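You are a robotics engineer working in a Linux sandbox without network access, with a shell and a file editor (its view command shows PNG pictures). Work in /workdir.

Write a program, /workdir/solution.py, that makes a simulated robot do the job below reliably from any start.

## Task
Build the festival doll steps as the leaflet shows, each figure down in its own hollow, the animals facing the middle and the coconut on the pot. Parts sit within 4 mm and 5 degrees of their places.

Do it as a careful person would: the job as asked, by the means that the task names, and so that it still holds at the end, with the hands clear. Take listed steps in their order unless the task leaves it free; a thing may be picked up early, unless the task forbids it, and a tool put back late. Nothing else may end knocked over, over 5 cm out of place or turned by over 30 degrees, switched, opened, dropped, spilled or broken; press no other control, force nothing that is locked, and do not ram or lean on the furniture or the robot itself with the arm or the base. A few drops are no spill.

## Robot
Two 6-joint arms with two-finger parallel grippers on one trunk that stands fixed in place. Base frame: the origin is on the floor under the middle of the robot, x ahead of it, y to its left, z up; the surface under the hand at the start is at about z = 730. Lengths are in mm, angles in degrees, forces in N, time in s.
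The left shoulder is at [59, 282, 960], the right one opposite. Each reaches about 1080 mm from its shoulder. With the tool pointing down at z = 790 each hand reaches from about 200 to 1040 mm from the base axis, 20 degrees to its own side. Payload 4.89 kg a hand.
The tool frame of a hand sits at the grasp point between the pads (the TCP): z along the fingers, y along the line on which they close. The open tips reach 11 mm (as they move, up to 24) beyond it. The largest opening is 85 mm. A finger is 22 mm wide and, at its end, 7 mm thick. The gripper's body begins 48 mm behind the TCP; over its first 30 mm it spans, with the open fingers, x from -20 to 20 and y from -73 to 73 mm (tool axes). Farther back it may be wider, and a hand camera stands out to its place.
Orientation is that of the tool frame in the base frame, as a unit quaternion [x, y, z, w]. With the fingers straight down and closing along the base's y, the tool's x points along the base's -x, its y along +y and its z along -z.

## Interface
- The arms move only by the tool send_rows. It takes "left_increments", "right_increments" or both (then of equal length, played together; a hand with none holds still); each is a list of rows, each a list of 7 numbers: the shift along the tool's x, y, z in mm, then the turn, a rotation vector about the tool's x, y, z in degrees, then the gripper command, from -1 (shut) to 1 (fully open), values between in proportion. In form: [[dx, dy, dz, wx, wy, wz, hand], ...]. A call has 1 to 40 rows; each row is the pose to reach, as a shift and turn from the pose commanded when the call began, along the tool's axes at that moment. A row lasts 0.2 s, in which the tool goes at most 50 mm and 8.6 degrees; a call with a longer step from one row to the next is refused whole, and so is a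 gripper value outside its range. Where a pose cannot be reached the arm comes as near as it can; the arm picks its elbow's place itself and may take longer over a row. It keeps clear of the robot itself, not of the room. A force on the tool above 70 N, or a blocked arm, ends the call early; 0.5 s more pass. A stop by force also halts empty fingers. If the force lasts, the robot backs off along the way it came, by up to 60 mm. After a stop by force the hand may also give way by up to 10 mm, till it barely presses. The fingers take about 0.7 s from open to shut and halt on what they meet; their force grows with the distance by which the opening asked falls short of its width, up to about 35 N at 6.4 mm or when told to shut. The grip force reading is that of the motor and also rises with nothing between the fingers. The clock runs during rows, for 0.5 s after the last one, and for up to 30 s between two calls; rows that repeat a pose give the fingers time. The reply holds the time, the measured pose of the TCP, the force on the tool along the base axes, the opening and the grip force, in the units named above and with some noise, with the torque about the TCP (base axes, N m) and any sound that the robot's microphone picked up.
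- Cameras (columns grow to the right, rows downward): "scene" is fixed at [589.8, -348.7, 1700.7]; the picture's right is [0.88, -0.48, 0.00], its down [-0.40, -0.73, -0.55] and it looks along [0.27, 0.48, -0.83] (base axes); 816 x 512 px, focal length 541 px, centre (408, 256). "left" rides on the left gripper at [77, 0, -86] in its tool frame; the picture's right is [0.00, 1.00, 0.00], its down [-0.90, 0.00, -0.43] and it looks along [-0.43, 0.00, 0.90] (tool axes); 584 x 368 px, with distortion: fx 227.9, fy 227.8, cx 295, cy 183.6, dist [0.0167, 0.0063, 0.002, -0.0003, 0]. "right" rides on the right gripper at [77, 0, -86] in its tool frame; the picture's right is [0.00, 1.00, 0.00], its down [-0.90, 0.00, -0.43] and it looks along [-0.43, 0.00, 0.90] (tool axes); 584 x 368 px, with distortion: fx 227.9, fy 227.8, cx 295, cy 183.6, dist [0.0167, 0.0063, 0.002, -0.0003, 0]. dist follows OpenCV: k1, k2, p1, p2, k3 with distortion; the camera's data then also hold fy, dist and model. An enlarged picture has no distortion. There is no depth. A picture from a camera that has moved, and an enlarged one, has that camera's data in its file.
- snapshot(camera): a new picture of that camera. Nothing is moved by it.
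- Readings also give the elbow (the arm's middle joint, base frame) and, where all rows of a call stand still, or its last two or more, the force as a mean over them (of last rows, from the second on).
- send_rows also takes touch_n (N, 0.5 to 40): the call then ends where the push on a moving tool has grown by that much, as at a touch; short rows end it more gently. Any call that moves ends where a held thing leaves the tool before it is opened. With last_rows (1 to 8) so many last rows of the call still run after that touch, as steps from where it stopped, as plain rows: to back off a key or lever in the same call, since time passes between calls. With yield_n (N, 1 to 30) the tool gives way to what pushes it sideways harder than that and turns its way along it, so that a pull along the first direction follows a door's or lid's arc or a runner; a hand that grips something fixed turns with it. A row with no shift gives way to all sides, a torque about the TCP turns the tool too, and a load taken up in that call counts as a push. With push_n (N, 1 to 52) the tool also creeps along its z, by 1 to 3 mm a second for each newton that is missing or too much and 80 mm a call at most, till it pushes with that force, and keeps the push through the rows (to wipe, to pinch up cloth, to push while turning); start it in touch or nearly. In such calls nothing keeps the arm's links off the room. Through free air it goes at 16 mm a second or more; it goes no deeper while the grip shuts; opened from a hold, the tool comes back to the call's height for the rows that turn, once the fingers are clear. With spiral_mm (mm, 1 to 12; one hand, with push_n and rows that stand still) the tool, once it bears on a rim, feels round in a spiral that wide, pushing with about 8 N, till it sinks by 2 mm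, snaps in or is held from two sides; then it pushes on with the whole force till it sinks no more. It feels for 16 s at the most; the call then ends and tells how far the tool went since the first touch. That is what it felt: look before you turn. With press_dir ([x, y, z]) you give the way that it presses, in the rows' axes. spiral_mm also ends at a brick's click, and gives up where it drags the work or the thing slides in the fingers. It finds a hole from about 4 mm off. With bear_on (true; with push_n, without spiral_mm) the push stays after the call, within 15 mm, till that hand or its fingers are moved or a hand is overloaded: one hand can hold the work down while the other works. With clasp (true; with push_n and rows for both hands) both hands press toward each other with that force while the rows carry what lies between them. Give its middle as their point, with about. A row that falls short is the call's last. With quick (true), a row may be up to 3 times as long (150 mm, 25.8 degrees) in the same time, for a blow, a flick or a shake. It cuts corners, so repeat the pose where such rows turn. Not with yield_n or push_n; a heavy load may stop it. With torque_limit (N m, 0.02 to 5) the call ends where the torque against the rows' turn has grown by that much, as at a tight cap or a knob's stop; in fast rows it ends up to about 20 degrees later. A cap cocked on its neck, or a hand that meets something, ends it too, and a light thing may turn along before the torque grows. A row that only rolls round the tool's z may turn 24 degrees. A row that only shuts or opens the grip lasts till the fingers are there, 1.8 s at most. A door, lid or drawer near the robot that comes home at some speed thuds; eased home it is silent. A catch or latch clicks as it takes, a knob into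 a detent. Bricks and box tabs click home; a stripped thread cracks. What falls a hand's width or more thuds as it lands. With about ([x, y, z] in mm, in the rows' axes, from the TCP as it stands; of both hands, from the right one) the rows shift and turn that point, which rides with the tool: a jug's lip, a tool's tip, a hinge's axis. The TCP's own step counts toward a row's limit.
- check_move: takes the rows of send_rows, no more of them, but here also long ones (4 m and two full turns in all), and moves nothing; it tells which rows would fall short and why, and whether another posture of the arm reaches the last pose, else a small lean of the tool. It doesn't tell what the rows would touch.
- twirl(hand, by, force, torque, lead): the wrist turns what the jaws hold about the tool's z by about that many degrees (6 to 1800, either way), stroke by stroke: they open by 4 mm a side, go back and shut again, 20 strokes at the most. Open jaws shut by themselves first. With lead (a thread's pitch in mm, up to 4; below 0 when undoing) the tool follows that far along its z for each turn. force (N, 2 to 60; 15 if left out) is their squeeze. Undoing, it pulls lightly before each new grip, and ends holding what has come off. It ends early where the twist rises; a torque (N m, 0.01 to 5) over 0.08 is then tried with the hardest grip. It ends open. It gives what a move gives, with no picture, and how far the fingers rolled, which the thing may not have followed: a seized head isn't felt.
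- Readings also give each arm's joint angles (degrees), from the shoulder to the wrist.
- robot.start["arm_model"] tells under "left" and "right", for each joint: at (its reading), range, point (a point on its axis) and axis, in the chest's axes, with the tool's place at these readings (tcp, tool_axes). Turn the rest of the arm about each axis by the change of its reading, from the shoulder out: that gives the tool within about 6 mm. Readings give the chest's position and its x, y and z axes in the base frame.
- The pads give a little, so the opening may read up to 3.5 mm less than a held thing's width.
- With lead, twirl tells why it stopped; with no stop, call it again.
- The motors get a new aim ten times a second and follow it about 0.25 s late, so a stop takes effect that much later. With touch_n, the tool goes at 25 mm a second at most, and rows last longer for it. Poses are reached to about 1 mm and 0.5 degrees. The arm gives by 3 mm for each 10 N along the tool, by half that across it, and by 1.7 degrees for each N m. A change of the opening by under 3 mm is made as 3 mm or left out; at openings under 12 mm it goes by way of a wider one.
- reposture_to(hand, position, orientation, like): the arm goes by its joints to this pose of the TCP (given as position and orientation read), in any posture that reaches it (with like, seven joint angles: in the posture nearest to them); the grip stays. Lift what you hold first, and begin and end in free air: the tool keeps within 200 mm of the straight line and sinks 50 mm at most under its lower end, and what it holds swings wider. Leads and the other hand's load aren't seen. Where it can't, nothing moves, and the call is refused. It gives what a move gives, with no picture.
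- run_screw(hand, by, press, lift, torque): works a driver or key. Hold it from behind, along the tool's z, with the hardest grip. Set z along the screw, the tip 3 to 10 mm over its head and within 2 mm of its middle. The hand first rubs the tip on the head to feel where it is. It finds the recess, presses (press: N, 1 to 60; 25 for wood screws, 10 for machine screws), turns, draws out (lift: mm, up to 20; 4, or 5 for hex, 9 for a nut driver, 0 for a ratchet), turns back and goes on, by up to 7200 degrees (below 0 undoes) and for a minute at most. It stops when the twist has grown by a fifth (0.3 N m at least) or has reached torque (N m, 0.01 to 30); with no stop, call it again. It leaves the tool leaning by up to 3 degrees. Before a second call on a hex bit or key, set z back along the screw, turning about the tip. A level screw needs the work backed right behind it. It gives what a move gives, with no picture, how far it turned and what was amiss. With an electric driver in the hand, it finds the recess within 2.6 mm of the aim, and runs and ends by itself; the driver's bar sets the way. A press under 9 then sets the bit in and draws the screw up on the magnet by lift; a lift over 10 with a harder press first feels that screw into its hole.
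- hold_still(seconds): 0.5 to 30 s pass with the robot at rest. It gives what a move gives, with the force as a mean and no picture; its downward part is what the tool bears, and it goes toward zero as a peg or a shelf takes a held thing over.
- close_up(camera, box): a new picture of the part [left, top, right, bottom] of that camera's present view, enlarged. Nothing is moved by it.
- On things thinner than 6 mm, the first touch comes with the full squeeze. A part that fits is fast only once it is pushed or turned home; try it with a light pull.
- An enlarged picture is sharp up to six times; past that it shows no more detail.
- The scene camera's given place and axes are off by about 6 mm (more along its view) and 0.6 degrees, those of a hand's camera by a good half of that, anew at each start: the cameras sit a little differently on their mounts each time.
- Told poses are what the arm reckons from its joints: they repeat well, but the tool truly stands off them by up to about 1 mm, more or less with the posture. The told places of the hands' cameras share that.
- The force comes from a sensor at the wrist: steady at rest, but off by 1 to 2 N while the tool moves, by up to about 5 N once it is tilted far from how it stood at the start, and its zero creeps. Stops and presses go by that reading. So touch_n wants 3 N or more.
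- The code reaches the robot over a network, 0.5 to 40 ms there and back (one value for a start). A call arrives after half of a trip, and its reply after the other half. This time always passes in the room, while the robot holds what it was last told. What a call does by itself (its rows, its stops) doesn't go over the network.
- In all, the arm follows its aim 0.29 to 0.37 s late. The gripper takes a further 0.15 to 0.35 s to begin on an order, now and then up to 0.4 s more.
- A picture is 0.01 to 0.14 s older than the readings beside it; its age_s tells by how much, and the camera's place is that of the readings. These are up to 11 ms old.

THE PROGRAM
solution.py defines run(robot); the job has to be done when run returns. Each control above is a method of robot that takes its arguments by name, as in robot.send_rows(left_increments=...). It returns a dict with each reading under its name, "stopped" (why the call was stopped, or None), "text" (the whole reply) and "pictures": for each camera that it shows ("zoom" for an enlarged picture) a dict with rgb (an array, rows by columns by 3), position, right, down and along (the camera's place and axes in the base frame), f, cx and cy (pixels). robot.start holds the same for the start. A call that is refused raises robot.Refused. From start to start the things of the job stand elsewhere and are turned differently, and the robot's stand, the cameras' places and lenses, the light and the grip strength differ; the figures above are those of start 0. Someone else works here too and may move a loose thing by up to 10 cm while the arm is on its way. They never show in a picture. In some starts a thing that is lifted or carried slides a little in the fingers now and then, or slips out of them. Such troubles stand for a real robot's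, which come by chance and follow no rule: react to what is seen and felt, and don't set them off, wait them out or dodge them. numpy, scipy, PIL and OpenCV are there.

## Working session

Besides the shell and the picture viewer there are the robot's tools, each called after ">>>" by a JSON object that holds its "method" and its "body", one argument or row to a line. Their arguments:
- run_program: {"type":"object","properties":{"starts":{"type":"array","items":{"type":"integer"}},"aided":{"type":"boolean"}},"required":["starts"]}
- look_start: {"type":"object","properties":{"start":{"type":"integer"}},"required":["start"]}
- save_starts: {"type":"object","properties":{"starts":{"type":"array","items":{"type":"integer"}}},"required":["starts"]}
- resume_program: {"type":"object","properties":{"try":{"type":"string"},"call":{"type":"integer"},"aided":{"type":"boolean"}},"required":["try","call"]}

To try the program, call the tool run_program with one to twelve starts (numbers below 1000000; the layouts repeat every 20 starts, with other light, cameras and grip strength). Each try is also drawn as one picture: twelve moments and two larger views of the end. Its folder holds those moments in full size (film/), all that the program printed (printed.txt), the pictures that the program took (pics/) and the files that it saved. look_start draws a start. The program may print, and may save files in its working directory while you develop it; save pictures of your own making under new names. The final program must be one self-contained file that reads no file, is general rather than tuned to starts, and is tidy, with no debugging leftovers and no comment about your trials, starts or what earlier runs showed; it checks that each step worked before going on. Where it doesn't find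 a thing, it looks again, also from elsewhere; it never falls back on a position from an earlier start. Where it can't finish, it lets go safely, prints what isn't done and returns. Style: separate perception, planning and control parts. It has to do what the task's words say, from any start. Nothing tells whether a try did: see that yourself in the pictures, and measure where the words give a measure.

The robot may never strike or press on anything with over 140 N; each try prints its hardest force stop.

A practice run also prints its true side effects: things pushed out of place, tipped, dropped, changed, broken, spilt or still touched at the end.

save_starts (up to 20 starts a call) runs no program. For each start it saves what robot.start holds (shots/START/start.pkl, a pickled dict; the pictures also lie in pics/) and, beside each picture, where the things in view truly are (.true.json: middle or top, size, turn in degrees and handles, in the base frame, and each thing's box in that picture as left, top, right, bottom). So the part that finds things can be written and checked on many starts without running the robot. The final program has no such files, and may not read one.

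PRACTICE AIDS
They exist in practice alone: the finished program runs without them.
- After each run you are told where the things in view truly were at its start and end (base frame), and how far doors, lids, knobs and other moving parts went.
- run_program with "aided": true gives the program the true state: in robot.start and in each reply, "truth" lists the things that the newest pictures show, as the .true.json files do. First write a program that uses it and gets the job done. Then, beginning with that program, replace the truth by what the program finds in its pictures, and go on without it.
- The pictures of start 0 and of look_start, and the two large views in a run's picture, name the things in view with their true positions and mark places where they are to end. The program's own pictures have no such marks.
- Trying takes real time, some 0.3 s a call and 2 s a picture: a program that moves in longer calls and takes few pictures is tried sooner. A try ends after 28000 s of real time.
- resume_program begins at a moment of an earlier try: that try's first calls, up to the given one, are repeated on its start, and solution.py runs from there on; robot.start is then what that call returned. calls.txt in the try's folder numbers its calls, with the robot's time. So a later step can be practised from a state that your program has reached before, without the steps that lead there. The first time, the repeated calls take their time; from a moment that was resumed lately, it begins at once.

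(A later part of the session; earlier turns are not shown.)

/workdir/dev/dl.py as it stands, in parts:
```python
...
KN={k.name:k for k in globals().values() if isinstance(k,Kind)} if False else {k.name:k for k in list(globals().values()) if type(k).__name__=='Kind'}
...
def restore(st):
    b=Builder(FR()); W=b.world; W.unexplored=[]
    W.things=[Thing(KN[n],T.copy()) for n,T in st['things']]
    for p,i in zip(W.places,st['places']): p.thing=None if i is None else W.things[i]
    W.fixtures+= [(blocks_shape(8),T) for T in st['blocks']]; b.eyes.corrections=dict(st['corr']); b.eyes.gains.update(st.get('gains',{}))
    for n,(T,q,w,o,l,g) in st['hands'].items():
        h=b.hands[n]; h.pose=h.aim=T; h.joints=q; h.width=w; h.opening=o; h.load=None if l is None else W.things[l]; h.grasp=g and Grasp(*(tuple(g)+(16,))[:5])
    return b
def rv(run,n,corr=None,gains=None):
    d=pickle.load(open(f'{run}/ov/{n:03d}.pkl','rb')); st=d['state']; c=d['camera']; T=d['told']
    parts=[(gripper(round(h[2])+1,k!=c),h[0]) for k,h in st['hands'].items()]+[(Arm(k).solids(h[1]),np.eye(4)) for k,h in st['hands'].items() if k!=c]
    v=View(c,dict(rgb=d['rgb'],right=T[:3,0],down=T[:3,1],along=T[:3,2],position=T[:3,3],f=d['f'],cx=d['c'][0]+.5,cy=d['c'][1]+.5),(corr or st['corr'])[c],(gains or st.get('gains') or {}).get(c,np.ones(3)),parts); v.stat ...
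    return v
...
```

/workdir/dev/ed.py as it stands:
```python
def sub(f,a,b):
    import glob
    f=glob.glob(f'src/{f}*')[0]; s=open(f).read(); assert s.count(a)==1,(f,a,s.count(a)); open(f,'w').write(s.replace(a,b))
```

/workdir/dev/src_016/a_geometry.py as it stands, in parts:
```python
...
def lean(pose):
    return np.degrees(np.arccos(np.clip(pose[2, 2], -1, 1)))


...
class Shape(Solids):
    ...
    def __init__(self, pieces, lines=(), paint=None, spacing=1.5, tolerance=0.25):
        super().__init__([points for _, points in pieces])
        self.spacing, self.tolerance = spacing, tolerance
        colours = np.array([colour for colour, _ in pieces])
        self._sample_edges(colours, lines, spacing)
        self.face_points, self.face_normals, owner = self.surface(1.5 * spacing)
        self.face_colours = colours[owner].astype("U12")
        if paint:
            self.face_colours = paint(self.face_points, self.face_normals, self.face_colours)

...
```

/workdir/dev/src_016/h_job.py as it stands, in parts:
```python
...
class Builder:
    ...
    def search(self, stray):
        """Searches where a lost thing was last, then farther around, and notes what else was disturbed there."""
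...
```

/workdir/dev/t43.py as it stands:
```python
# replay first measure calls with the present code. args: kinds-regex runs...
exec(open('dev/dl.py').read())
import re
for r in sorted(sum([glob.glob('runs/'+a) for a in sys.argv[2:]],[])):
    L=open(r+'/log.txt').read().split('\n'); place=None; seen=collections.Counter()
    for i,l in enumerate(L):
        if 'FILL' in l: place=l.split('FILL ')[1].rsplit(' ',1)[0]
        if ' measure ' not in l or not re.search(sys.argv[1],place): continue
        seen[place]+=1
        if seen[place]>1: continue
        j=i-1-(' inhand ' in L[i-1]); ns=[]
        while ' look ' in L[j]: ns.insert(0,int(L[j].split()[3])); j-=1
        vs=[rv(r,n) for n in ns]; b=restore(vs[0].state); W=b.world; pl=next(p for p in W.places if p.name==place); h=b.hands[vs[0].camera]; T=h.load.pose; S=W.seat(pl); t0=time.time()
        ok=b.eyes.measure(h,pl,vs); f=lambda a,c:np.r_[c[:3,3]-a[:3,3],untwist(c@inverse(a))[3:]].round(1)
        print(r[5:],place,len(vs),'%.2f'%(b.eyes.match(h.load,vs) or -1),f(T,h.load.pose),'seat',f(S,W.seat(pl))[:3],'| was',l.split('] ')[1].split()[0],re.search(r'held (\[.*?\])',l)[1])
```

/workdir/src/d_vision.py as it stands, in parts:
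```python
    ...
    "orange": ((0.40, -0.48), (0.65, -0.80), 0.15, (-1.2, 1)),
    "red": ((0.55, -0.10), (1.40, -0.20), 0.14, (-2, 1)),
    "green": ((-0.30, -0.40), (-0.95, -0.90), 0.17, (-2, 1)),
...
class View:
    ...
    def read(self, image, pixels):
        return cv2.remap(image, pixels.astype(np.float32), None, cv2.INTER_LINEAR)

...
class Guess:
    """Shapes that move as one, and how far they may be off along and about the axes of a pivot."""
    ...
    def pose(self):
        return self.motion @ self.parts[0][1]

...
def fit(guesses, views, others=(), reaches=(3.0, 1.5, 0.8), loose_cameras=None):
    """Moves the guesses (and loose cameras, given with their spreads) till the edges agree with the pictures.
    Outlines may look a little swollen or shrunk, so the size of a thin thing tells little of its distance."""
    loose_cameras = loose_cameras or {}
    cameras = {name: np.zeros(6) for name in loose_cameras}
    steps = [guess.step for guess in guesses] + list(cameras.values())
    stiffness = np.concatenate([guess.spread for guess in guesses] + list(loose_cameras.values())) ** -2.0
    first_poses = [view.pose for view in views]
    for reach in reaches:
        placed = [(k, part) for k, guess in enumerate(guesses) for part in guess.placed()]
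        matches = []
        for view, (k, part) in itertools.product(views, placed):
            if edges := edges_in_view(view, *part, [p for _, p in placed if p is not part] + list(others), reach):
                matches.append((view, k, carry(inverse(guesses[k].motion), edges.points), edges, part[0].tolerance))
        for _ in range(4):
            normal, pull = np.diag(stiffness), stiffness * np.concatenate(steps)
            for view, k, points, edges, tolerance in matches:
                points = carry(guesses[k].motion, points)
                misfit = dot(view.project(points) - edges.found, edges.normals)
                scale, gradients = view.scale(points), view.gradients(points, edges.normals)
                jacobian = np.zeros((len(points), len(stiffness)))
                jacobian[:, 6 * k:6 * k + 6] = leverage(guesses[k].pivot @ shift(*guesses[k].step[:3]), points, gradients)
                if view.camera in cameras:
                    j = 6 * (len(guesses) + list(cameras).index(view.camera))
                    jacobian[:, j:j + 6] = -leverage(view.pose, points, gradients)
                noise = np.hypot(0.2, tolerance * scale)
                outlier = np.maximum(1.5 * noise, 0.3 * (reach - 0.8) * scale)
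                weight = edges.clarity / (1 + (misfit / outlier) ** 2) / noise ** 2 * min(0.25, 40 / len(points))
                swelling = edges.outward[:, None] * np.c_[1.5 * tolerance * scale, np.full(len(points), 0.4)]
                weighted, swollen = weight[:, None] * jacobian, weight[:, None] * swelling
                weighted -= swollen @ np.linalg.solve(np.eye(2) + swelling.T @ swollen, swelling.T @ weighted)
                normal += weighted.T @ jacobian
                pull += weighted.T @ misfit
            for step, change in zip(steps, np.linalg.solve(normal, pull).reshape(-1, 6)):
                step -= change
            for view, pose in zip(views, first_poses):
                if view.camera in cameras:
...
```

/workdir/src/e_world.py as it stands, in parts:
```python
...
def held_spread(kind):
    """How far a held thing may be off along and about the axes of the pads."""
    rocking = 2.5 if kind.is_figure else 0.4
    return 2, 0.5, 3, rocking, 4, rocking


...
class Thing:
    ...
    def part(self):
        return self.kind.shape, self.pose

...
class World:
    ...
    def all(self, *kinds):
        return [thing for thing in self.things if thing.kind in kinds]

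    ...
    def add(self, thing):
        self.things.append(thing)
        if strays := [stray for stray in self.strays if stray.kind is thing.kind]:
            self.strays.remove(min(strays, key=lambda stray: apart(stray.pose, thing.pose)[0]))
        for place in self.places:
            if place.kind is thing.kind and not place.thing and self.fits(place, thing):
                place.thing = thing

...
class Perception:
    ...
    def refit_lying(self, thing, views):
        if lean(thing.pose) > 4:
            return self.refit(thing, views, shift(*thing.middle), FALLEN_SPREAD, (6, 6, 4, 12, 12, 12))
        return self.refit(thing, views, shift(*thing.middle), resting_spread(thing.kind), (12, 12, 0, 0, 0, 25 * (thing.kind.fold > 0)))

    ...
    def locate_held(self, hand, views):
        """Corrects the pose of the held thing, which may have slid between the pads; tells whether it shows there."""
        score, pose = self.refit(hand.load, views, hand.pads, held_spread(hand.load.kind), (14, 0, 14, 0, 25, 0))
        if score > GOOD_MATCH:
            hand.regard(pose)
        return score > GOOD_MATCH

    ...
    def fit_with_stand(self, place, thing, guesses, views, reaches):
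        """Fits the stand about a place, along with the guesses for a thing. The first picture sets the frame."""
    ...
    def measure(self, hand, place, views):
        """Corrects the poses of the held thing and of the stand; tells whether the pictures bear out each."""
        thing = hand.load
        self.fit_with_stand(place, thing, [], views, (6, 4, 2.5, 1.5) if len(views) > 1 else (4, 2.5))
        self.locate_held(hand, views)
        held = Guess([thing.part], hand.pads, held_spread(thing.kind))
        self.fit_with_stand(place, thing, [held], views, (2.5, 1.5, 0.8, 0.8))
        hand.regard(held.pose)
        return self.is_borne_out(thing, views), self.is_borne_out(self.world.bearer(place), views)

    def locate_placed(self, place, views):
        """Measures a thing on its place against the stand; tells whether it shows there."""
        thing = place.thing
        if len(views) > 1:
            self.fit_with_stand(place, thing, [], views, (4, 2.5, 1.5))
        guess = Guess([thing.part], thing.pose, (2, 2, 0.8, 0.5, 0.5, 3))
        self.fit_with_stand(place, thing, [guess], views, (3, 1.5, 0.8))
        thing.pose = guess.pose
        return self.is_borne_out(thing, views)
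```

View /workdir/view/a.png

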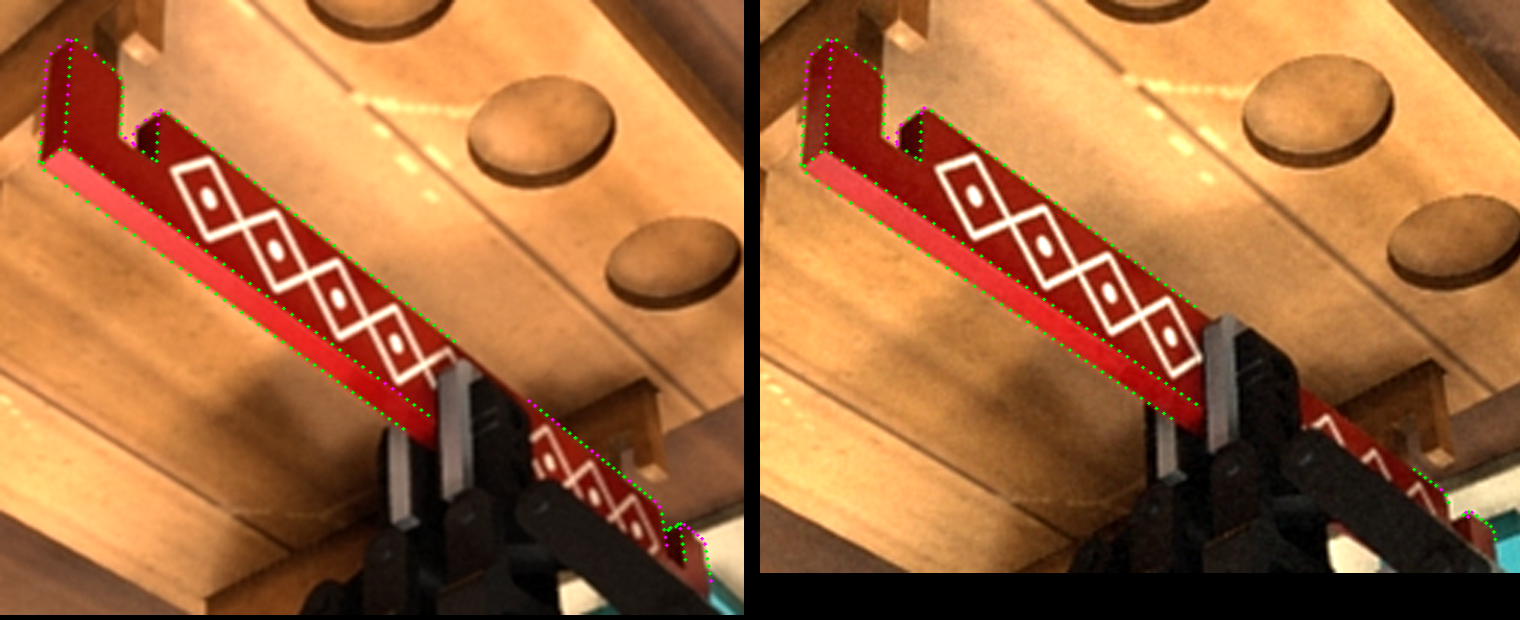

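```bash
cd /workdir; sed -i 's/"red": ((0.55, -0.10), (1.40, -0.20)/"red": ((0.55, -0.10), (1.60, -0.23)/' src/d_vision.py; (python3 dev/t43.py 'side|coconut' '016_start2*' 014_start13 > /tmp/o1 &  python3 dev/t43.py 'parrot|eleph|cow|lamp|pot|tower|drum|basket|tread' '016_start2[069]' > /tmp/o2; wait); cat /tmp/o1 | cut -c1-150; cut -c1-130 /tmp/o2
```

```text
014_start13 left side 2 0.55 [ 0.6 -0.5  0.1 -0.3 -0.   0.1] seat [ 0.4 -0.2  0.1] | was 0.54 [0.7 -0.3 -0.1 -0.2 -0.1 0.2]
014_start13 right side 2 0.58 [ 0.7  0.3  1.3  0.4 -0.9  0.3] seat [-0.2  0.2 -0.3] | was 0.59 [0.7 0.2 1.6 0.3 -0.9 0.3]
014_start13 coconut 1 0.63 [ 0.9 -0.2 -0.6 -0.3  0.8  0.1] seat [-0.1 -0.3  0.9] | was 0.35 [-4.3 0.4 4.6 0.4 1.6 -0.1]
016_start20 left side 2 0.52 [-0.2 -0.1  0.7  0.   0.1  0.1] seat [ 0.5 -0.1 -0.5] | was 0.49 [0.3 0.2 0.0 0.2 -0.3 0.3]
016_start20 right side 2 0.56 [ 1.1  0.6  1.4  0.6 -1.1  0.4] seat [-0.3  0.4 -1.6] | was 0.47 [-0.9 -1.0 4.5 -0.1 -1.0 0.8]
016_start20 coconut 1 0.59 [ 1.7 -0.4 -2.2  0.8  3.2 -0.1] seat [ 0.6  0.4 -0.6] | was 0.57 [2.2 -0.5 -2.8 0.9 3.3 -0.2]
016_start21 left side 2 0.53 [ 0.3  0.7 -0.1 -0.   0.1  0.1] seat [-2.  -0.2 -1.1] | was 0.52 [-0.3 -0.8 0.3 -0.8 0.5 0.3]
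016_start21 right side 2 0.21 [-0.5 -0.6  0.7 -0.9  0.6  0.4] seat [ 1.2  0.2 -1.1] | was 0.21 [-0.3 -0.5 2.0 -0.9 0.2 0.5]
016_start23 left side 2 0.53 [-0.4 -0.2  1.4 -0.  -0.4  0. ] seat [-0.3  0.4  0.2] | was 0.52 [-0.2 0.2 1.3 0.2 -0.6 0.2]
016_start23 right side 2 0.59 [ 0.7 -0.2  0.9  0.5 -0.8  0.1] seat [ 0.9  0.2 -0.6] | was 0.62 [0.7 -0.3 1.4 0.4 -0.9 0.1]
016_start24 left side 2 0.58 [-0.4  0.4  0.4  0.2  0.  -0.1] seat [ 0.5 -1.6  0.3] | was 0.58 [-0.4 0.2 0.3 0.1 0.1 -0.2]
016_start24 right side 2 0.62 [ 1.   0.5  1.9  0.4 -1.2 -0. ] seat [ 1.2  0.4 -0.5] | was 0.62 [1.0 0.4 2.4 0.3 -1.3 -0.0]
016_start24 coconut 1 0.67 [ 2.1 -0.4 -2.   0.2  1.3 -0.1] seat [ 0.2  0.3 -0.2] | was 0.65 [2.1 -0.5 -2.0 -0.0 1.4 -0.8]
016_start26 left side 2 0.59 [-0.7  0.9  0.1  0.2  0.3 -0.2] seat [-1.5  1.  -0.6] | was 0.57 [-0.4 1.0 0.0 0.3 0.0 -0.1]
016_start26 right side 2 0.56 [ 0.7  2.1  0.9  0.4 -0.7  0.4] seat [ 1.   0.4 -0.2] | was 0.58 [0.8 2.2 1.1 0.4 -0.8 0.4]
016_start26 coconut 1 0.50 [ 0.6  0.4 -0.4  0.4  2.   0.5] seat [ 1.  -0.6 -0.6] | was 0.56 [2.5 -0.2 -2.1 0.7 1.9 0.2]
016_start27 left side 2 0.43 [-1.5 -0.5  1.1 -0.7  0.8  0.6] seat [-1.8  0.2  0.2] | was 0.45 [-1.5 -0.8 0.7 -1.0 1.0 0.7]
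016_start27 right side 2 0.52 [ 4.5  0.9 -2.5  0.3 -2.8  0.1] seat [ 1.2  0.6 -0.7] | was 0.52 [4.5 0.7 -2.3 0.2 -2.9 0.0]
016_start28 left side 2 0.57 [ 0.2  0.1  0.2 -0.1 -0.3 -0.2] seat [-0.3  0.2 -0.6] | was 0.56 [0.4 0.3 0.1 -0.0 -0.5 -0.0]
016_start28 right side 2 0.65 [ 0.8  0.6  1.2  0.2 -1.   0.2] seat [ 0.4  0.4 -0.4] | was 0.67 [0.6 0.5 1.6 0.1 -1.1 0.1]
016_start29 left side 2 0.58 [-0.4  0.5  0.1 -0.1  0.3  0.2] seat [0.2 0.1 0.5] | was 0.59 [-0.1 0.9 -0.1 0.1 0.1 0.3]
016_start29 right side 2 0.61 [ 0.6  1.9  0.5  0.8 -0.7  0.4] seat [-0.1  0.4 -1. ] | was 0.62 [0.6 1.7 0.7 0.7 -0.8 0.4]
016_start29 coconut 1 0.70 [ 2.  -0.2 -1.7  0.1  1.   0.1] seat [-0.1  0.3 -1.1] | was 0.62 [2.9 -0.1 -2.8 0.2 0.8 0.1]
016_start20 low tread 2 0.64 [ 0.5 -0.1  0.2  0.  -0.2  0.3] seat [-0.4 -0.5 -0.1] | was 0.64 [0.5 -0.1 0.3 -0.0 -0.4 0.3]
016_start20 middle tread 2 0.66 [ 0.3  0.2  0.4 -0.1 -0.2  0.3] seat [-0.2 -0.1  0.2] | was 0.65 [0.2 0.3 0.5 -0.1 -0.2 0.3]
016_start20 top tread 2 0.58 [ 0.5 -0.2  0.2  0.3 -0.9 -0.1] seat [ 0.2 -0.1  0.2] | was 0.62 [0.5 -0.1 0.3 0.3 -0.7 -0.1]
016_start20 pot 1 0.47 [ 0.7  0.  -0.1  0.2 -0.3  0. ] seat [-0.1  0.2 -0.4] | was 0.52 [-0.1 -0.0 1.0 0.3 -0.5 0.3]
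016_start20 left parrot 1 0.56 [ 0.7  1.4 -0.6  2.  -0.6 -1.1] seat [ 0.4 -0.2  0.5] | was 0.56 [0.7 1.0 -0.1 2.2 -0.5 -1.2]
016_start20 right parrot 1 0.62 [ 0.2 -1.  -0.9 -0.5  0.   1.4] seat [-1.   0.2  0.1] | was 0.62 [0.2 -0.8 -0.6 -1.7 -0.2 1.2]
016_start20 tower 1 0.55 [ 0.1  0.4 -0.2 -0.5  0.1  0.9] seat [0.1 1.1 0.3] | was 0.56 [-0.1 0.3 0.3 -0.5 -0.2 1.0]
016_start20 left elephant 1 0.54 [ 0.4 -0.9 -0.3 -0.8  1.7  0.7] seat [-0.1  0.6 -0. ] | was 0.53 [-0.0 -0.9 0.6 -0.7 1.3 0.8]
016_start20 right elephant 1 0.55 [-0.4  0.2  0.5  1.9 -2.2 -1.2] seat [-0.3 -0.8  0.9] | was 0.51 [-0.4 0.2 0.5 1.9 -2.3 -1.3]
016_start20 drum 1 0.49 [-1.9 -0.7  3.1 -0.2 -1.  -0.5] seat [ 0.8  1.5 -2.6] | was 0.62 [-0.8 -0.5 1.5 -0.2 -0.3 -0.4]
016_start20 left cow 1 0.42 [-0.3 -0.3  0.7 -0.1 -1.3 -3.1] seat [-0.4  0.   0.2] | was 0.44 [0.4 -0.2 -0.5 -0.5 -0.7 -2.4]
016_start20 right cow 1 0.57 [ 0.3  2.4 -1.4  3.2 -0.  -0. ] seat [-0.2  0.9  1.1] | was 0.5 [0.3 2.6 -1.3 3.2 -0.1 0.0]
016_start20 basket 1 0.45 [-0.6 -0.1  0.9 -0.8  0.5 -2.7] seat [ 0.6  0.2 -0.6] | was 0.46 [-0.9 -0.2 1.2 -0.7 0.4 -3.3]
016_start20 left lamp 1 0.60 [-0.2 -0.4  1.8  0.  -0.5 -0.9] seat [ 0.5 -0.7  0.1] | was 0.58 [0.3 -0.5 1.0 -0.1 -0.3 -0.6]
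016_start20 right lamp 1 0.53 [-0.  -0.1  0.4 -0.2 -0.9 -0.1] seat [ 0.3  0.  -0.9] | was 0.5 [-0.2 -0.1 0.7 -0.2 -1.0 -0.1]
016_start26 low tread 2 0.69 [ 0.2  0.7  0.6  0.  -0.3 -0.2] seat [ 0.4  0.1 -0.3] | was 0.71 [0.3 0.5 0.5 0.1 -0.4 -0.2]
016_start26 middle tread 2 0.70 [-0.2  0.7 -0.2  0.  -0.7 -0.3] seat [-0.3  0.5  0.7] | was 0.71 [-0.1 0.7 -0.2 0.0 -0.6 -0.3]
016_start26 top tread 2 0.72 [ 0.2  0.3  0.3  0.  -0.5 -0.2] seat [-0.6  0.2  0.2] | was 0.71 [0.2 0.3 0.3 0.0 -0.4 -0.2]
016_start26 pot 1 0.49 [ 0.3  0.5 -1.7  0.4 -2.4 -0.1] seat [ 0.   0.2 -0.1] | was 0.51 [-0.0 0.5 -1.4 0.4 -2.5 0.3]
016_start26 left parrot 1 0.63 [-0.8  4.   2.5  4.1 -3.  -0.7] seat [-0.5  0.6  0.9] | was 0.63 [-0.7 4.0 2.5 4.1 -3.1 -0.8]
016_start26 tower 1 0.55 [-0.1  0.3  0.1 -0.1 -0.5 -0.4] seat [-0.  -0.3  0.2] | was 0.53 [-0.1 0.3 0.1 -0.0 -0.4 -0.4]
016_start26 left elephant 1 0.54 [ 0.4  0.8  0.7 -0.4  0.5 -0.8] seat [ 0.4 -0.3 -0. ] | was 0.57 [0.3 0.9 1.0 -0.4 0.3 -0.8]
016_start26 right elephant 1 0.46 [ 1.1 -0.9  0.9 -0.3  0.2  0.7] seat [ 1.3 -0.7  0.6] | was 0.4 [1.2 -0.9 0.8 -0.3 0.4 0.6]
016_start26 drum 1 0.58 [-1.8  0.6  2.1  0.1 -0.4  0.9] seat [-0.8  1.1 -0.7] | was 0.63 [-0.8 0.5 0.6 0.1 0.1 0.5]
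016_start26 left cow 1 0.48 [-0.5  0.6  1.7 -0.2 -1.8  1.5] seat [-0.1 -0.2  0.1] | was 0.48 [-0.1 0.4 0.4 0.2 0.3 -0.5]
016_start26 right cow 1 0.48 [ 0.2 -0.1 -0.1 -0.7  0.2 -0.8] seat [-0.1  0.1  0.5] | was 0.41 [0.9 -0.1 -0.6 -0.7 0.6 -0.6]
016_start26 basket 1 0.57 [ 0.6 -0.1 -0.5 -0.1  0.1  0.6] seat [-0.7  0.3  0.3] | was 0.55 [-0.1 0.1 0.7 0.1 -0.3 0.5]
016_start26 left lamp 1 0.57 [-0.6  0.8  0.8 -0.1 -0.2  0.7] seat [-0.6  0.2  0.3] | was 0.58 [-0.3 0.9 0.4 -0.1 -0.1 0.4]
016_start26 right lamp 1 0.57 [ 0.1 -0.1  0.3  0.1  0.1 -0.3] seat [ 0.7  0.2 -0.5] | was 0.57 [0.1 -0.1 0.3 0.1 0.1 -0.2]
016_start29 low tread 2 0.71 [ 0.1  0.6  0.1 -0.1 -0.2  0.1] seat [-0.2 -0.2 -0.3] | was 0.7 [0.1 0.6 0.0 0.0 0.0 0.2]
016_start29 middle tread 2 0.69 [-0.7  0.2  0.3 -0.2 -0.7  0.1] seat [-0.1  0.  -0.1] | was 0.66 [-0.7 0.1 0.3 -0.1 -0.6 0.1]
016_start29 top tread 2 0.66 [-0.5 -0.1  0.3 -0.1 -0.6 -0.1] seat [-0.1 -0.1  0.5] | was 0.67 [-0.5 -0.1 0.3 -0.1 -0.4 -0.1]
016_start29 pot 1 0.41 [-0.4  0.2  0.6 -0.3 -0.2  0.3] seat [ 0.4 -0.4 -0.2] | was 0.42 [-0.8 0.2 1.0 -0.3 -0.4 0.1]
016_start29 left parrot 1 0.51 [-1.1  0.1  0.8 -0.4  0.2  1.4] seat [-0.5 -0.   0.7] | was 0.52 [-1.0 0.1 0.4 -0.6 0.4 1.2]
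016_start29 right parrot 1 0.48 [ 0.2  2.5  1.1  3.7 -0.2  0.6] seat [ 0.9 -0.4 -0.4] | was 0.42 [0.3 3.1 3.6 2.4 -0.1 3.3]
016_start29 tower 1 0.53 [ 0.7 -0.4 -1.3 -0.4 -0.  -0.1] seat [ 0.1 -0.2 -0.3] | was 0.54 [0.5 -0.3 -1.1 -0.4 0.1 -0.0]
016_start29 left elephant 1 0.55 [ 0.2  1.1 -0.2 -0.3  0.9 -0.2] seat [ 0.1 -0.5  0. ] | was 0.54 [-0.1 1.1 0.5 -0.3 0.8 -0.3]
016_start29 right elephant 1 0.64 [ 0.9 -1.5 -0.3 -0.1  0.2  0.8] seat [-0.6 -0.6  1.4] | was 0.62 [0.8 -1.5 -0.2 -0.1 0.2 0.6]
016_start29 drum 1 0.55 [-1.3  0.4  2.2 -0.  -0.4 -0.2] seat [ 1.7  0.7 -2.7] | was 0.63 [-0.1 0.3 0.7 -0.0 -0.1 -0.0]
016_start29 left cow 1 0.42 [ 0.1  0.9 -1.2 -0.4  0.5 -0.1] seat [-0.3  0.2  0.4] | was 0.39 [0.4 1.0 -1.6 -0.5 0.3 0.0]
016_start29 right cow 1 0.54 [-0.   1.3  0.6  0.6 -0.1  0. ] seat [ 0.5 -0.4 -0. ] | was 0.53 [-0.0 1.4 0.7 0.5 -0.1 0.0]
016_start29 basket 1 0.51 [ 0.3 -0.1 -0.9 -0.2  0.2 -0.6] seat [ 0.1  0.1 -0.6] | was 0.52 [-0.4 -0.1 0.3 -0.2 -0.2 -0.5]
016_start29 left lamp 1 0.61 [ 0.  -0.5  0.2  0.  -0.3 -0.1] seat [ 0.  -0.5  0.2] | was 0.46 [0.4 -0.6 -0.6 0.0 -0.1 0.3]
016_start29 right lamp 1 0.60 [ 0.5  0.2 -0.6 -0.2  0.3 -0.1] seat [0.2 0.5 0. ] | was 0.51 [0.3 0.3 -0.2 -0.2 0.0 -0.1]
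```

```bash
cd /workdir; cat > /tmp/e2.py <<'E'
exec(open('dev/ed.py').read())
sub('e','''        self.fit_with_stand(place, thing, [], views, (6, 4, 2.5, 1.5) if len(views) > 1 else (4, 2.5))
        self.locate_held(hand, views)
        held = Guess([thing.part], hand.pads, held_spread(thing.kind))
        self.fit_with_stand(place, thing, [held], views, (2.5, 1.5, 0.8, 0.8))
''','''        if len(views) > 1:
            self.fit_with_stand(place, thing, [], views, (6, 4, 2.5, 1.5))
        self.locate_held(hand, views)
        held = Guess([thing.part], hand.pads, held_spread(thing.kind))
        self.fit_with_stand(place, thing, [held], views, (4, 2.5, 1.5, 0.8, 0.8))
''')
E
python3 /tmp/e2.py; python3 dev/t43.py 'drum|coconut' '016_start2[0469]' 014_start13 | cut -c1-150;  python3 dev/t44.py drum 016_start20 016_start29
```

```text
014_start13 coconut 1 0.62 [ 0.9 -0.2 -0.7 -0.3  0.8  0.1] seat [-0.1 -0.3  0.9] | was 0.35 [-4.3 0.4 4.6 0.4 1.6 -0.1]
014_start13 drum 1 0.58 [-1.7 -0.4  2.8  0.1 -0.8  0.7] seat [ 0.1 -0.2 -2. ] | was 0.65 [-0.5 -0.6 1.0 -0.0 -0.2 0.4]
016_start20 coconut 1 0.60 [ 1.7 -0.4 -2.2  0.8  3.3 -0.1] seat [ 0.5  0.4 -0.5] | was 0.57 [2.2 -0.5 -2.8 0.9 3.3 -0.2]
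016_start20 drum 1 0.41 [-3.  -0.3  3.   0.4  0.7 -0.4] seat [ 0.8  1.4 -2.6] | was 0.62 [-0.8 -0.5 1.5 -0.2 -0.3 -0.4]
016_start24 coconut 1 0.66 [ 2.1 -0.6 -2.  -0.1  1.4  0. ] seat [ 0.2  0.2 -0.1] | was 0.65 [2.1 -0.5 -2.0 -0.0 1.4 -0.8]
016_start24 drum 1 0.57 [-1.5 -0.4  2.4 -0.1 -0.4 -1.3] seat [ 1.7 -2.6 -0.9] | was 0.64 [-0.4 -0.4 0.8 -0.2 0.1 -1.8]
016_start26 coconut 1 0.50 [ 0.6  0.4 -0.4  0.4  2.   0.4] seat [ 0.9 -0.6 -0.5] | was 0.56 [2.5 -0.2 -2.1 0.7 1.9 0.2]
016_start26 drum 1 0.56 [-1.8  0.6  2.2  0.  -0.4  1. ] seat [-0.8  1.  -0.6] | was 0.63 [-0.8 0.5 0.6 0.1 0.1 0.5]
016_start29 coconut 1 0.70 [ 2.  -0.2 -1.7  0.   1.   0.1] seat [-0.1  0.3 -1. ] | was 0.62 [2.9 -0.1 -2.8 0.2 0.8 0.1]
016_start29 drum 1 0.54 [-1.3  0.4  2.1 -0.  -0.3  0. ] seat [ 1.7  0.7 -2.7] | was 0.63 [-0.1 0.3 0.7 -0.0 -0.1 -0.0]
[(np.float64(0.54), np.float64(0.77))]
[(np.float64(0.7), np.float64(0.78))]
```

View /workdir/view/a.png

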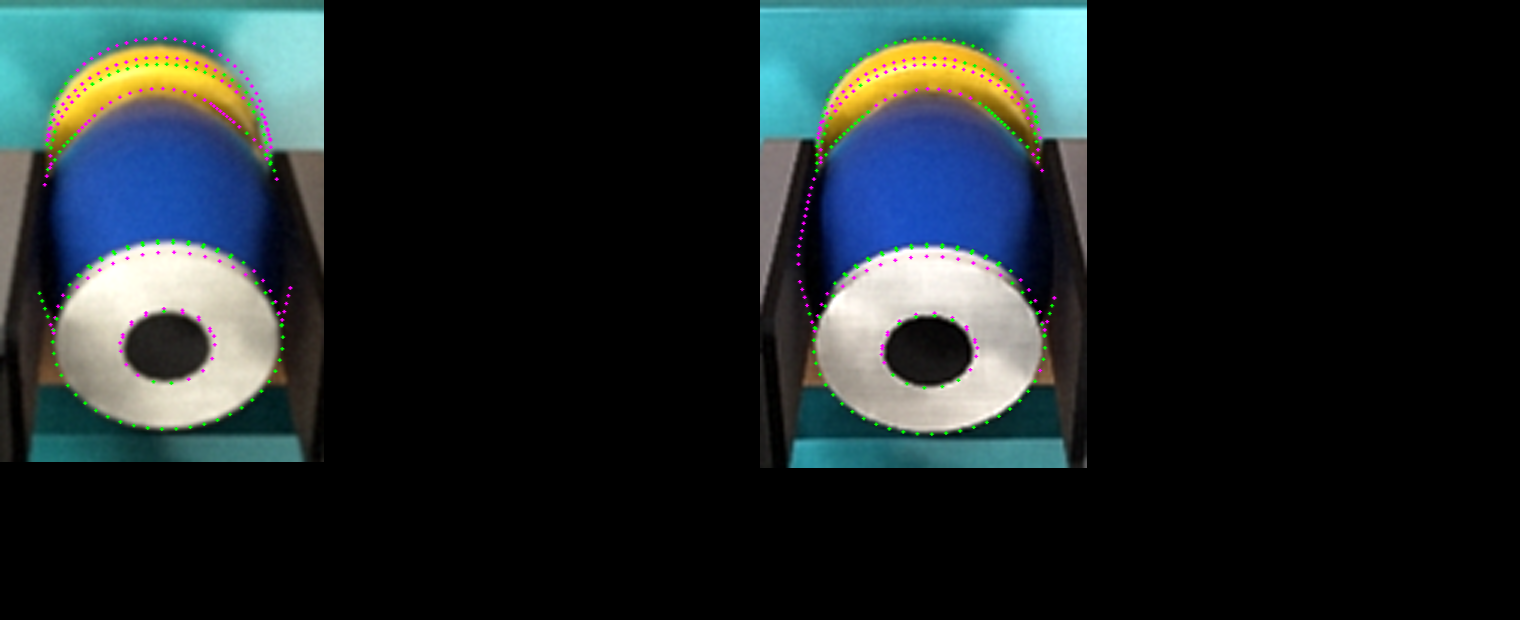

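```bash
cd /workdir; cat > /tmp/e3.py <<'E'
exec(open('dev/ed.py').read())
sub('d','''    Outlines may look a little swollen or shrunk, so the size of a thin thing tells little of its distance."""''','''    A thin board may look a little swollen or shrunk, so its thickness tells little of its distance."""''')
sub('d','''edges.points), edges, part[0].tolerance))''','''edges.points), edges, part[0]))''')
sub('d','''            for view, k, points, edges, tolerance in matches:''','''            for view, k, points, edges, shape in matches:''')
sub('d','''noise = np.hypot(0.2, tolerance * scale)''','''noise = np.hypot(0.2, shape.tolerance * scale)''')
sub('d','''edges.outward[:, None] * np.c_[1.5 * tolerance * scale, np.full(len(points), 0.4)]''','''edges.outward[:, None] * np.c_[0.15 * scale, np.full(len(points), 0.4)] * shape.is_thin''')
sub('a','''        self.spacing, self.tolerance = spacing, tolerance
''','''        self.spacing, self.tolerance = spacing, tolerance
        self.is_thin = self.extent.min() < 5
''')
E
python3 /tmp/e3.py; python3 dev/t43.py 'drum' '016_start2[09]' | cut -c1-150
cat > dev/t45.py <<'E'
# replay locate / seated calls: args kind-regex runs...; prints error against truth
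exec(open('dev/dl.py').read())
import re
for r in sorted(sum([glob.glob('runs/'+a) for a in sys.argv[2:]],[])):
    L=open(r+'/log.txt').read().split('\n'); done=set(); out=[]
    for i,l in enumerate(L):
        m=re.search(r' locate (\w+) \w+ (\S+) \[.*?\] \((.*?) y.*true\[(.*?)\]',l)
        if not m or not re.search(sys.argv[1],m[1]) or (m[1] in done and m[1]!='side'): continue
        done.add(m[1]); v=rv(r,int(L[i-1].split()[3])); b=restore(v.state); p=np.array(m[3].split(),float); true=p+np.array(m[4].split(),float)
        t=min(b.world.all(KN[m[1]]),key=lambda t:np.linalg.norm(t.pose[:3,3]-p))
        if lean(t.pose)>4 or t.pose[2,3]>745: continue
        sc,P=b.eyes.refit_lying(t,[v]); e=lambda q:' '.join('%.1f'%x for x in q-true)
        out.append(f'{m[1]} {sc:.2f}/{m[2]} before[{e(t.pose[:3,3])}] now[{e(P[:3,3])}] was[{e(p)}]')
    for o in out: print(r[5:],o)
E
python3 dev/t45.py 'apron|arch|side' '016*'
```

```text
016_start20 drum 1 0.57 [-0.8 -0.5  1.4 -0.3 -0.3 -0.9] seat [ 0.7  1.5 -2.1] | was 0.62 [-0.8 -0.5 1.5 -0.2 -0.3 -0.4]
016_start29 drum 1 0.59 [-0.1  0.3  0.7 -0.  -0.1 -0.2] seat [ 1.6  0.7 -2.6] | was 0.63 [-0.1 0.3 0.7 -0.0 -0.1 -0.0]
016_start20 side 0.52/0.51 before[1.3 1.1 -2.2] now[0.2 0.2 -1.4] was[0.2 0.3 -1.3]
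016_start20 side 0.55/0.51 before[0.1 0.3 -2.5] now[-0.3 0.1 -1.0] was[-0.2 0.0 -1.5]
016_start20 arch 0.32/0.45 before[-0.4 0.5 1.4] now[-0.1 -0.4 0.8] was[0.5 -3.0 0.9]
016_start20 apron 0.60/0.62 before[1.3 0.4 -2.5] now[-0.0 -0.3 -2.5] was[-0.3 -0.8 -5.2]
016_start21 side 0.59/0.56 before[0.8 0.2 -1.5] now[0.3 0.4 -0.6] was[0.3 0.4 -0.5]
016_start21 side 0.58/0.59 before[-0.9 -0.8 -0.7] now[-0.1 -0.2 -0.6] was[-0.1 -0.3 -0.7]
016_start21 arch 0.64/0.59 before[2.5 0.4 1.6] now[1.5 1.6 2.2] was[1.5 1.6 2.2]
016_start21 apron 0.51/0.58 before[9.2 -2.4 -1.7] now[-0.4 1.6 -1.3] was[-0.7 0.6 -4.0]
016_start23 side 0.64/0.62 before[0.8 -0.4 -1.4] now[0.6 -0.5 -0.6] was[0.6 -0.5 -0.6]
016_start23 side 0.59/0.59 before[0.5 -0.3 -1.4] now[0.6 0.1 -0.4] was[0.6 0.1 -0.6]
016_start23 arch 0.62/0.54 before[0.2 0.8 0.7] now[-0.2 1.6 0.4] was[-0.3 1.8 0.1]
016_start23 apron 0.77/0.78 before[1.2 0.2 -1.3] now[0.1 -0.6 -1.2] was[0.0 0.2 -2.9]
016_start24 side 0.61/0.56 before[0.3 -0.3 -1.5] now[0.3 -0.4 -0.8] was[0.3 -0.4 -0.7]
016_start24 side 0.52/0.51 before[-3.1 -2.6 -2.5] now[-0.1 -0.8 -1.4] was[-0.1 -0.8 -1.4]
016_start24 arch 0.62/0.27 before[-0.6 1.5 1.5] now[-0.2 1.8 1.7] was[0.1 2.5 1.1]
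016_start24 apron 0.62/0.6 before[1.2 -0.8 -1.6] now[0.0 -4.1 -1.7] was[0.2 -0.6 -4.2]
016_start26 side 0.59/0.54 before[-0.0 0.0 -0.1] now[-0.2 0.0 0.3] was[-0.2 0.0 0.4]
016_start26 side 0.61/0.61 before[0.4 -0.4 0.0] now[0.4 0.1 0.9] was[0.4 0.1 0.9]
016_start26 arch 0.72/0.49 before[0.4 -0.7 2.4] now[-0.3 0.1 1.7] was[0.4 -3.9 1.9]
016_start26 apron 0.74/0.75 before[0.4 -0.1 0.2] now[-0.6 0.1 0.3] was[-0.5 0.0 -1.0]
016_start27 side 0.55/0.54 before[-0.3 0.0 -0.4] now[-0.4 0.3 -0.1] was[-0.4 0.1 -0.1]
016_start27 side 0.56/0.56 before[-1.1 -0.9 -0.2] now[-0.2 0.1 -0.2] was[-0.2 0.1 -0.3]
016_start27 arch 0.54/0.5 before[2.3 0.8 1.0] now[1.1 1.3 1.3] was[1.1 1.9 1.2]
016_start27 apron 0.73/0.74 before[0.7 0.2 -0.5] now[-0.7 -1.4 -0.4] was[-0.5 1.6 -1.8]
016_start28 side 0.64/0.58 before[1.8 0.3 0.1] now[0.7 0.3 -0.0] was[0.7 0.4 0.0]
016_start28 side 0.72/0.72 before[0.5 -0.2 -0.3] now[0.3 -0.3 0.1] was[0.2 -0.3 -0.2]
016_start28 arch 0.60/0.23 before[1.3 0.3 1.7] now[1.1 1.5 0.9] was[1.3 0.3 1.7]
016_start28 apron 0.74/0.76 before[1.4 0.5 -0.0] now[0.3 0.6 -0.0] was[0.4 0.8 -2.1]
016_start29 side 0.58/0.57 before[0.0 0.9 -1.9] now[-0.2 0.4 -1.4] was[-0.2 0.3 -1.4]
016_start29 side 0.60/0.61 before[-0.1 0.4 -1.6] now[0.2 -0.1 -1.6] was[0.2 -0.1 -1.6]
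016_start29 arch 0.66/0.44 before[-0.1 -0.5 2.2] now[0.1 -2.3 2.5] was[0.9 -12.0 2.4]
016_start29 apron 0.70/0.71 before[1.0 0.1 -1.8] now[0.2 0.2 -1.9] was[0.2 0.2 -4.1]
016_start31 side 0.54/0.52 before[0.6 1.1 -0.6] now[-0.1 0.6 0.4] was[-0.2 0.6 0.4]
016_start31 side 0.45/0.44 before[0.0 0.3 -0.4] now[-0.4 -0.1 0.5] was[-0.6 -0.2 0.2]
016_start31 arch 0.47/0.46 before[1.7 1.2 2.1] now[1.2 0.4 1.8] was[1.0 0.3 1.7]
016_start31 apron 0.60/0.61 before[1.2 0.5 -1.0] now[0.3 0.5 -0.9] was[0.8 5.4 -3.1]
016_start36 side 0.61/0.59 before[1.6 1.4 -0.6] now[0.8 0.3 -1.0] was[0.7 0.4 -0.9]
016_start36 side 0.57/0.55 before[0.1 1.4 -0.6] now[0.4 0.6 -0.6] was[0.3 0.3 -1.0]
016_start36 arch 0.52/0.48 before[-1.3 -0.5 2.3] now[1.3 0.2 0.8] was[2.1 -3.8 1.0]
016_start36 apron 0.63/0.69 before[1.6 1.5 -1.0] now[1.0 1.5 -1.1] was[1.0 1.6 -4.4]
```

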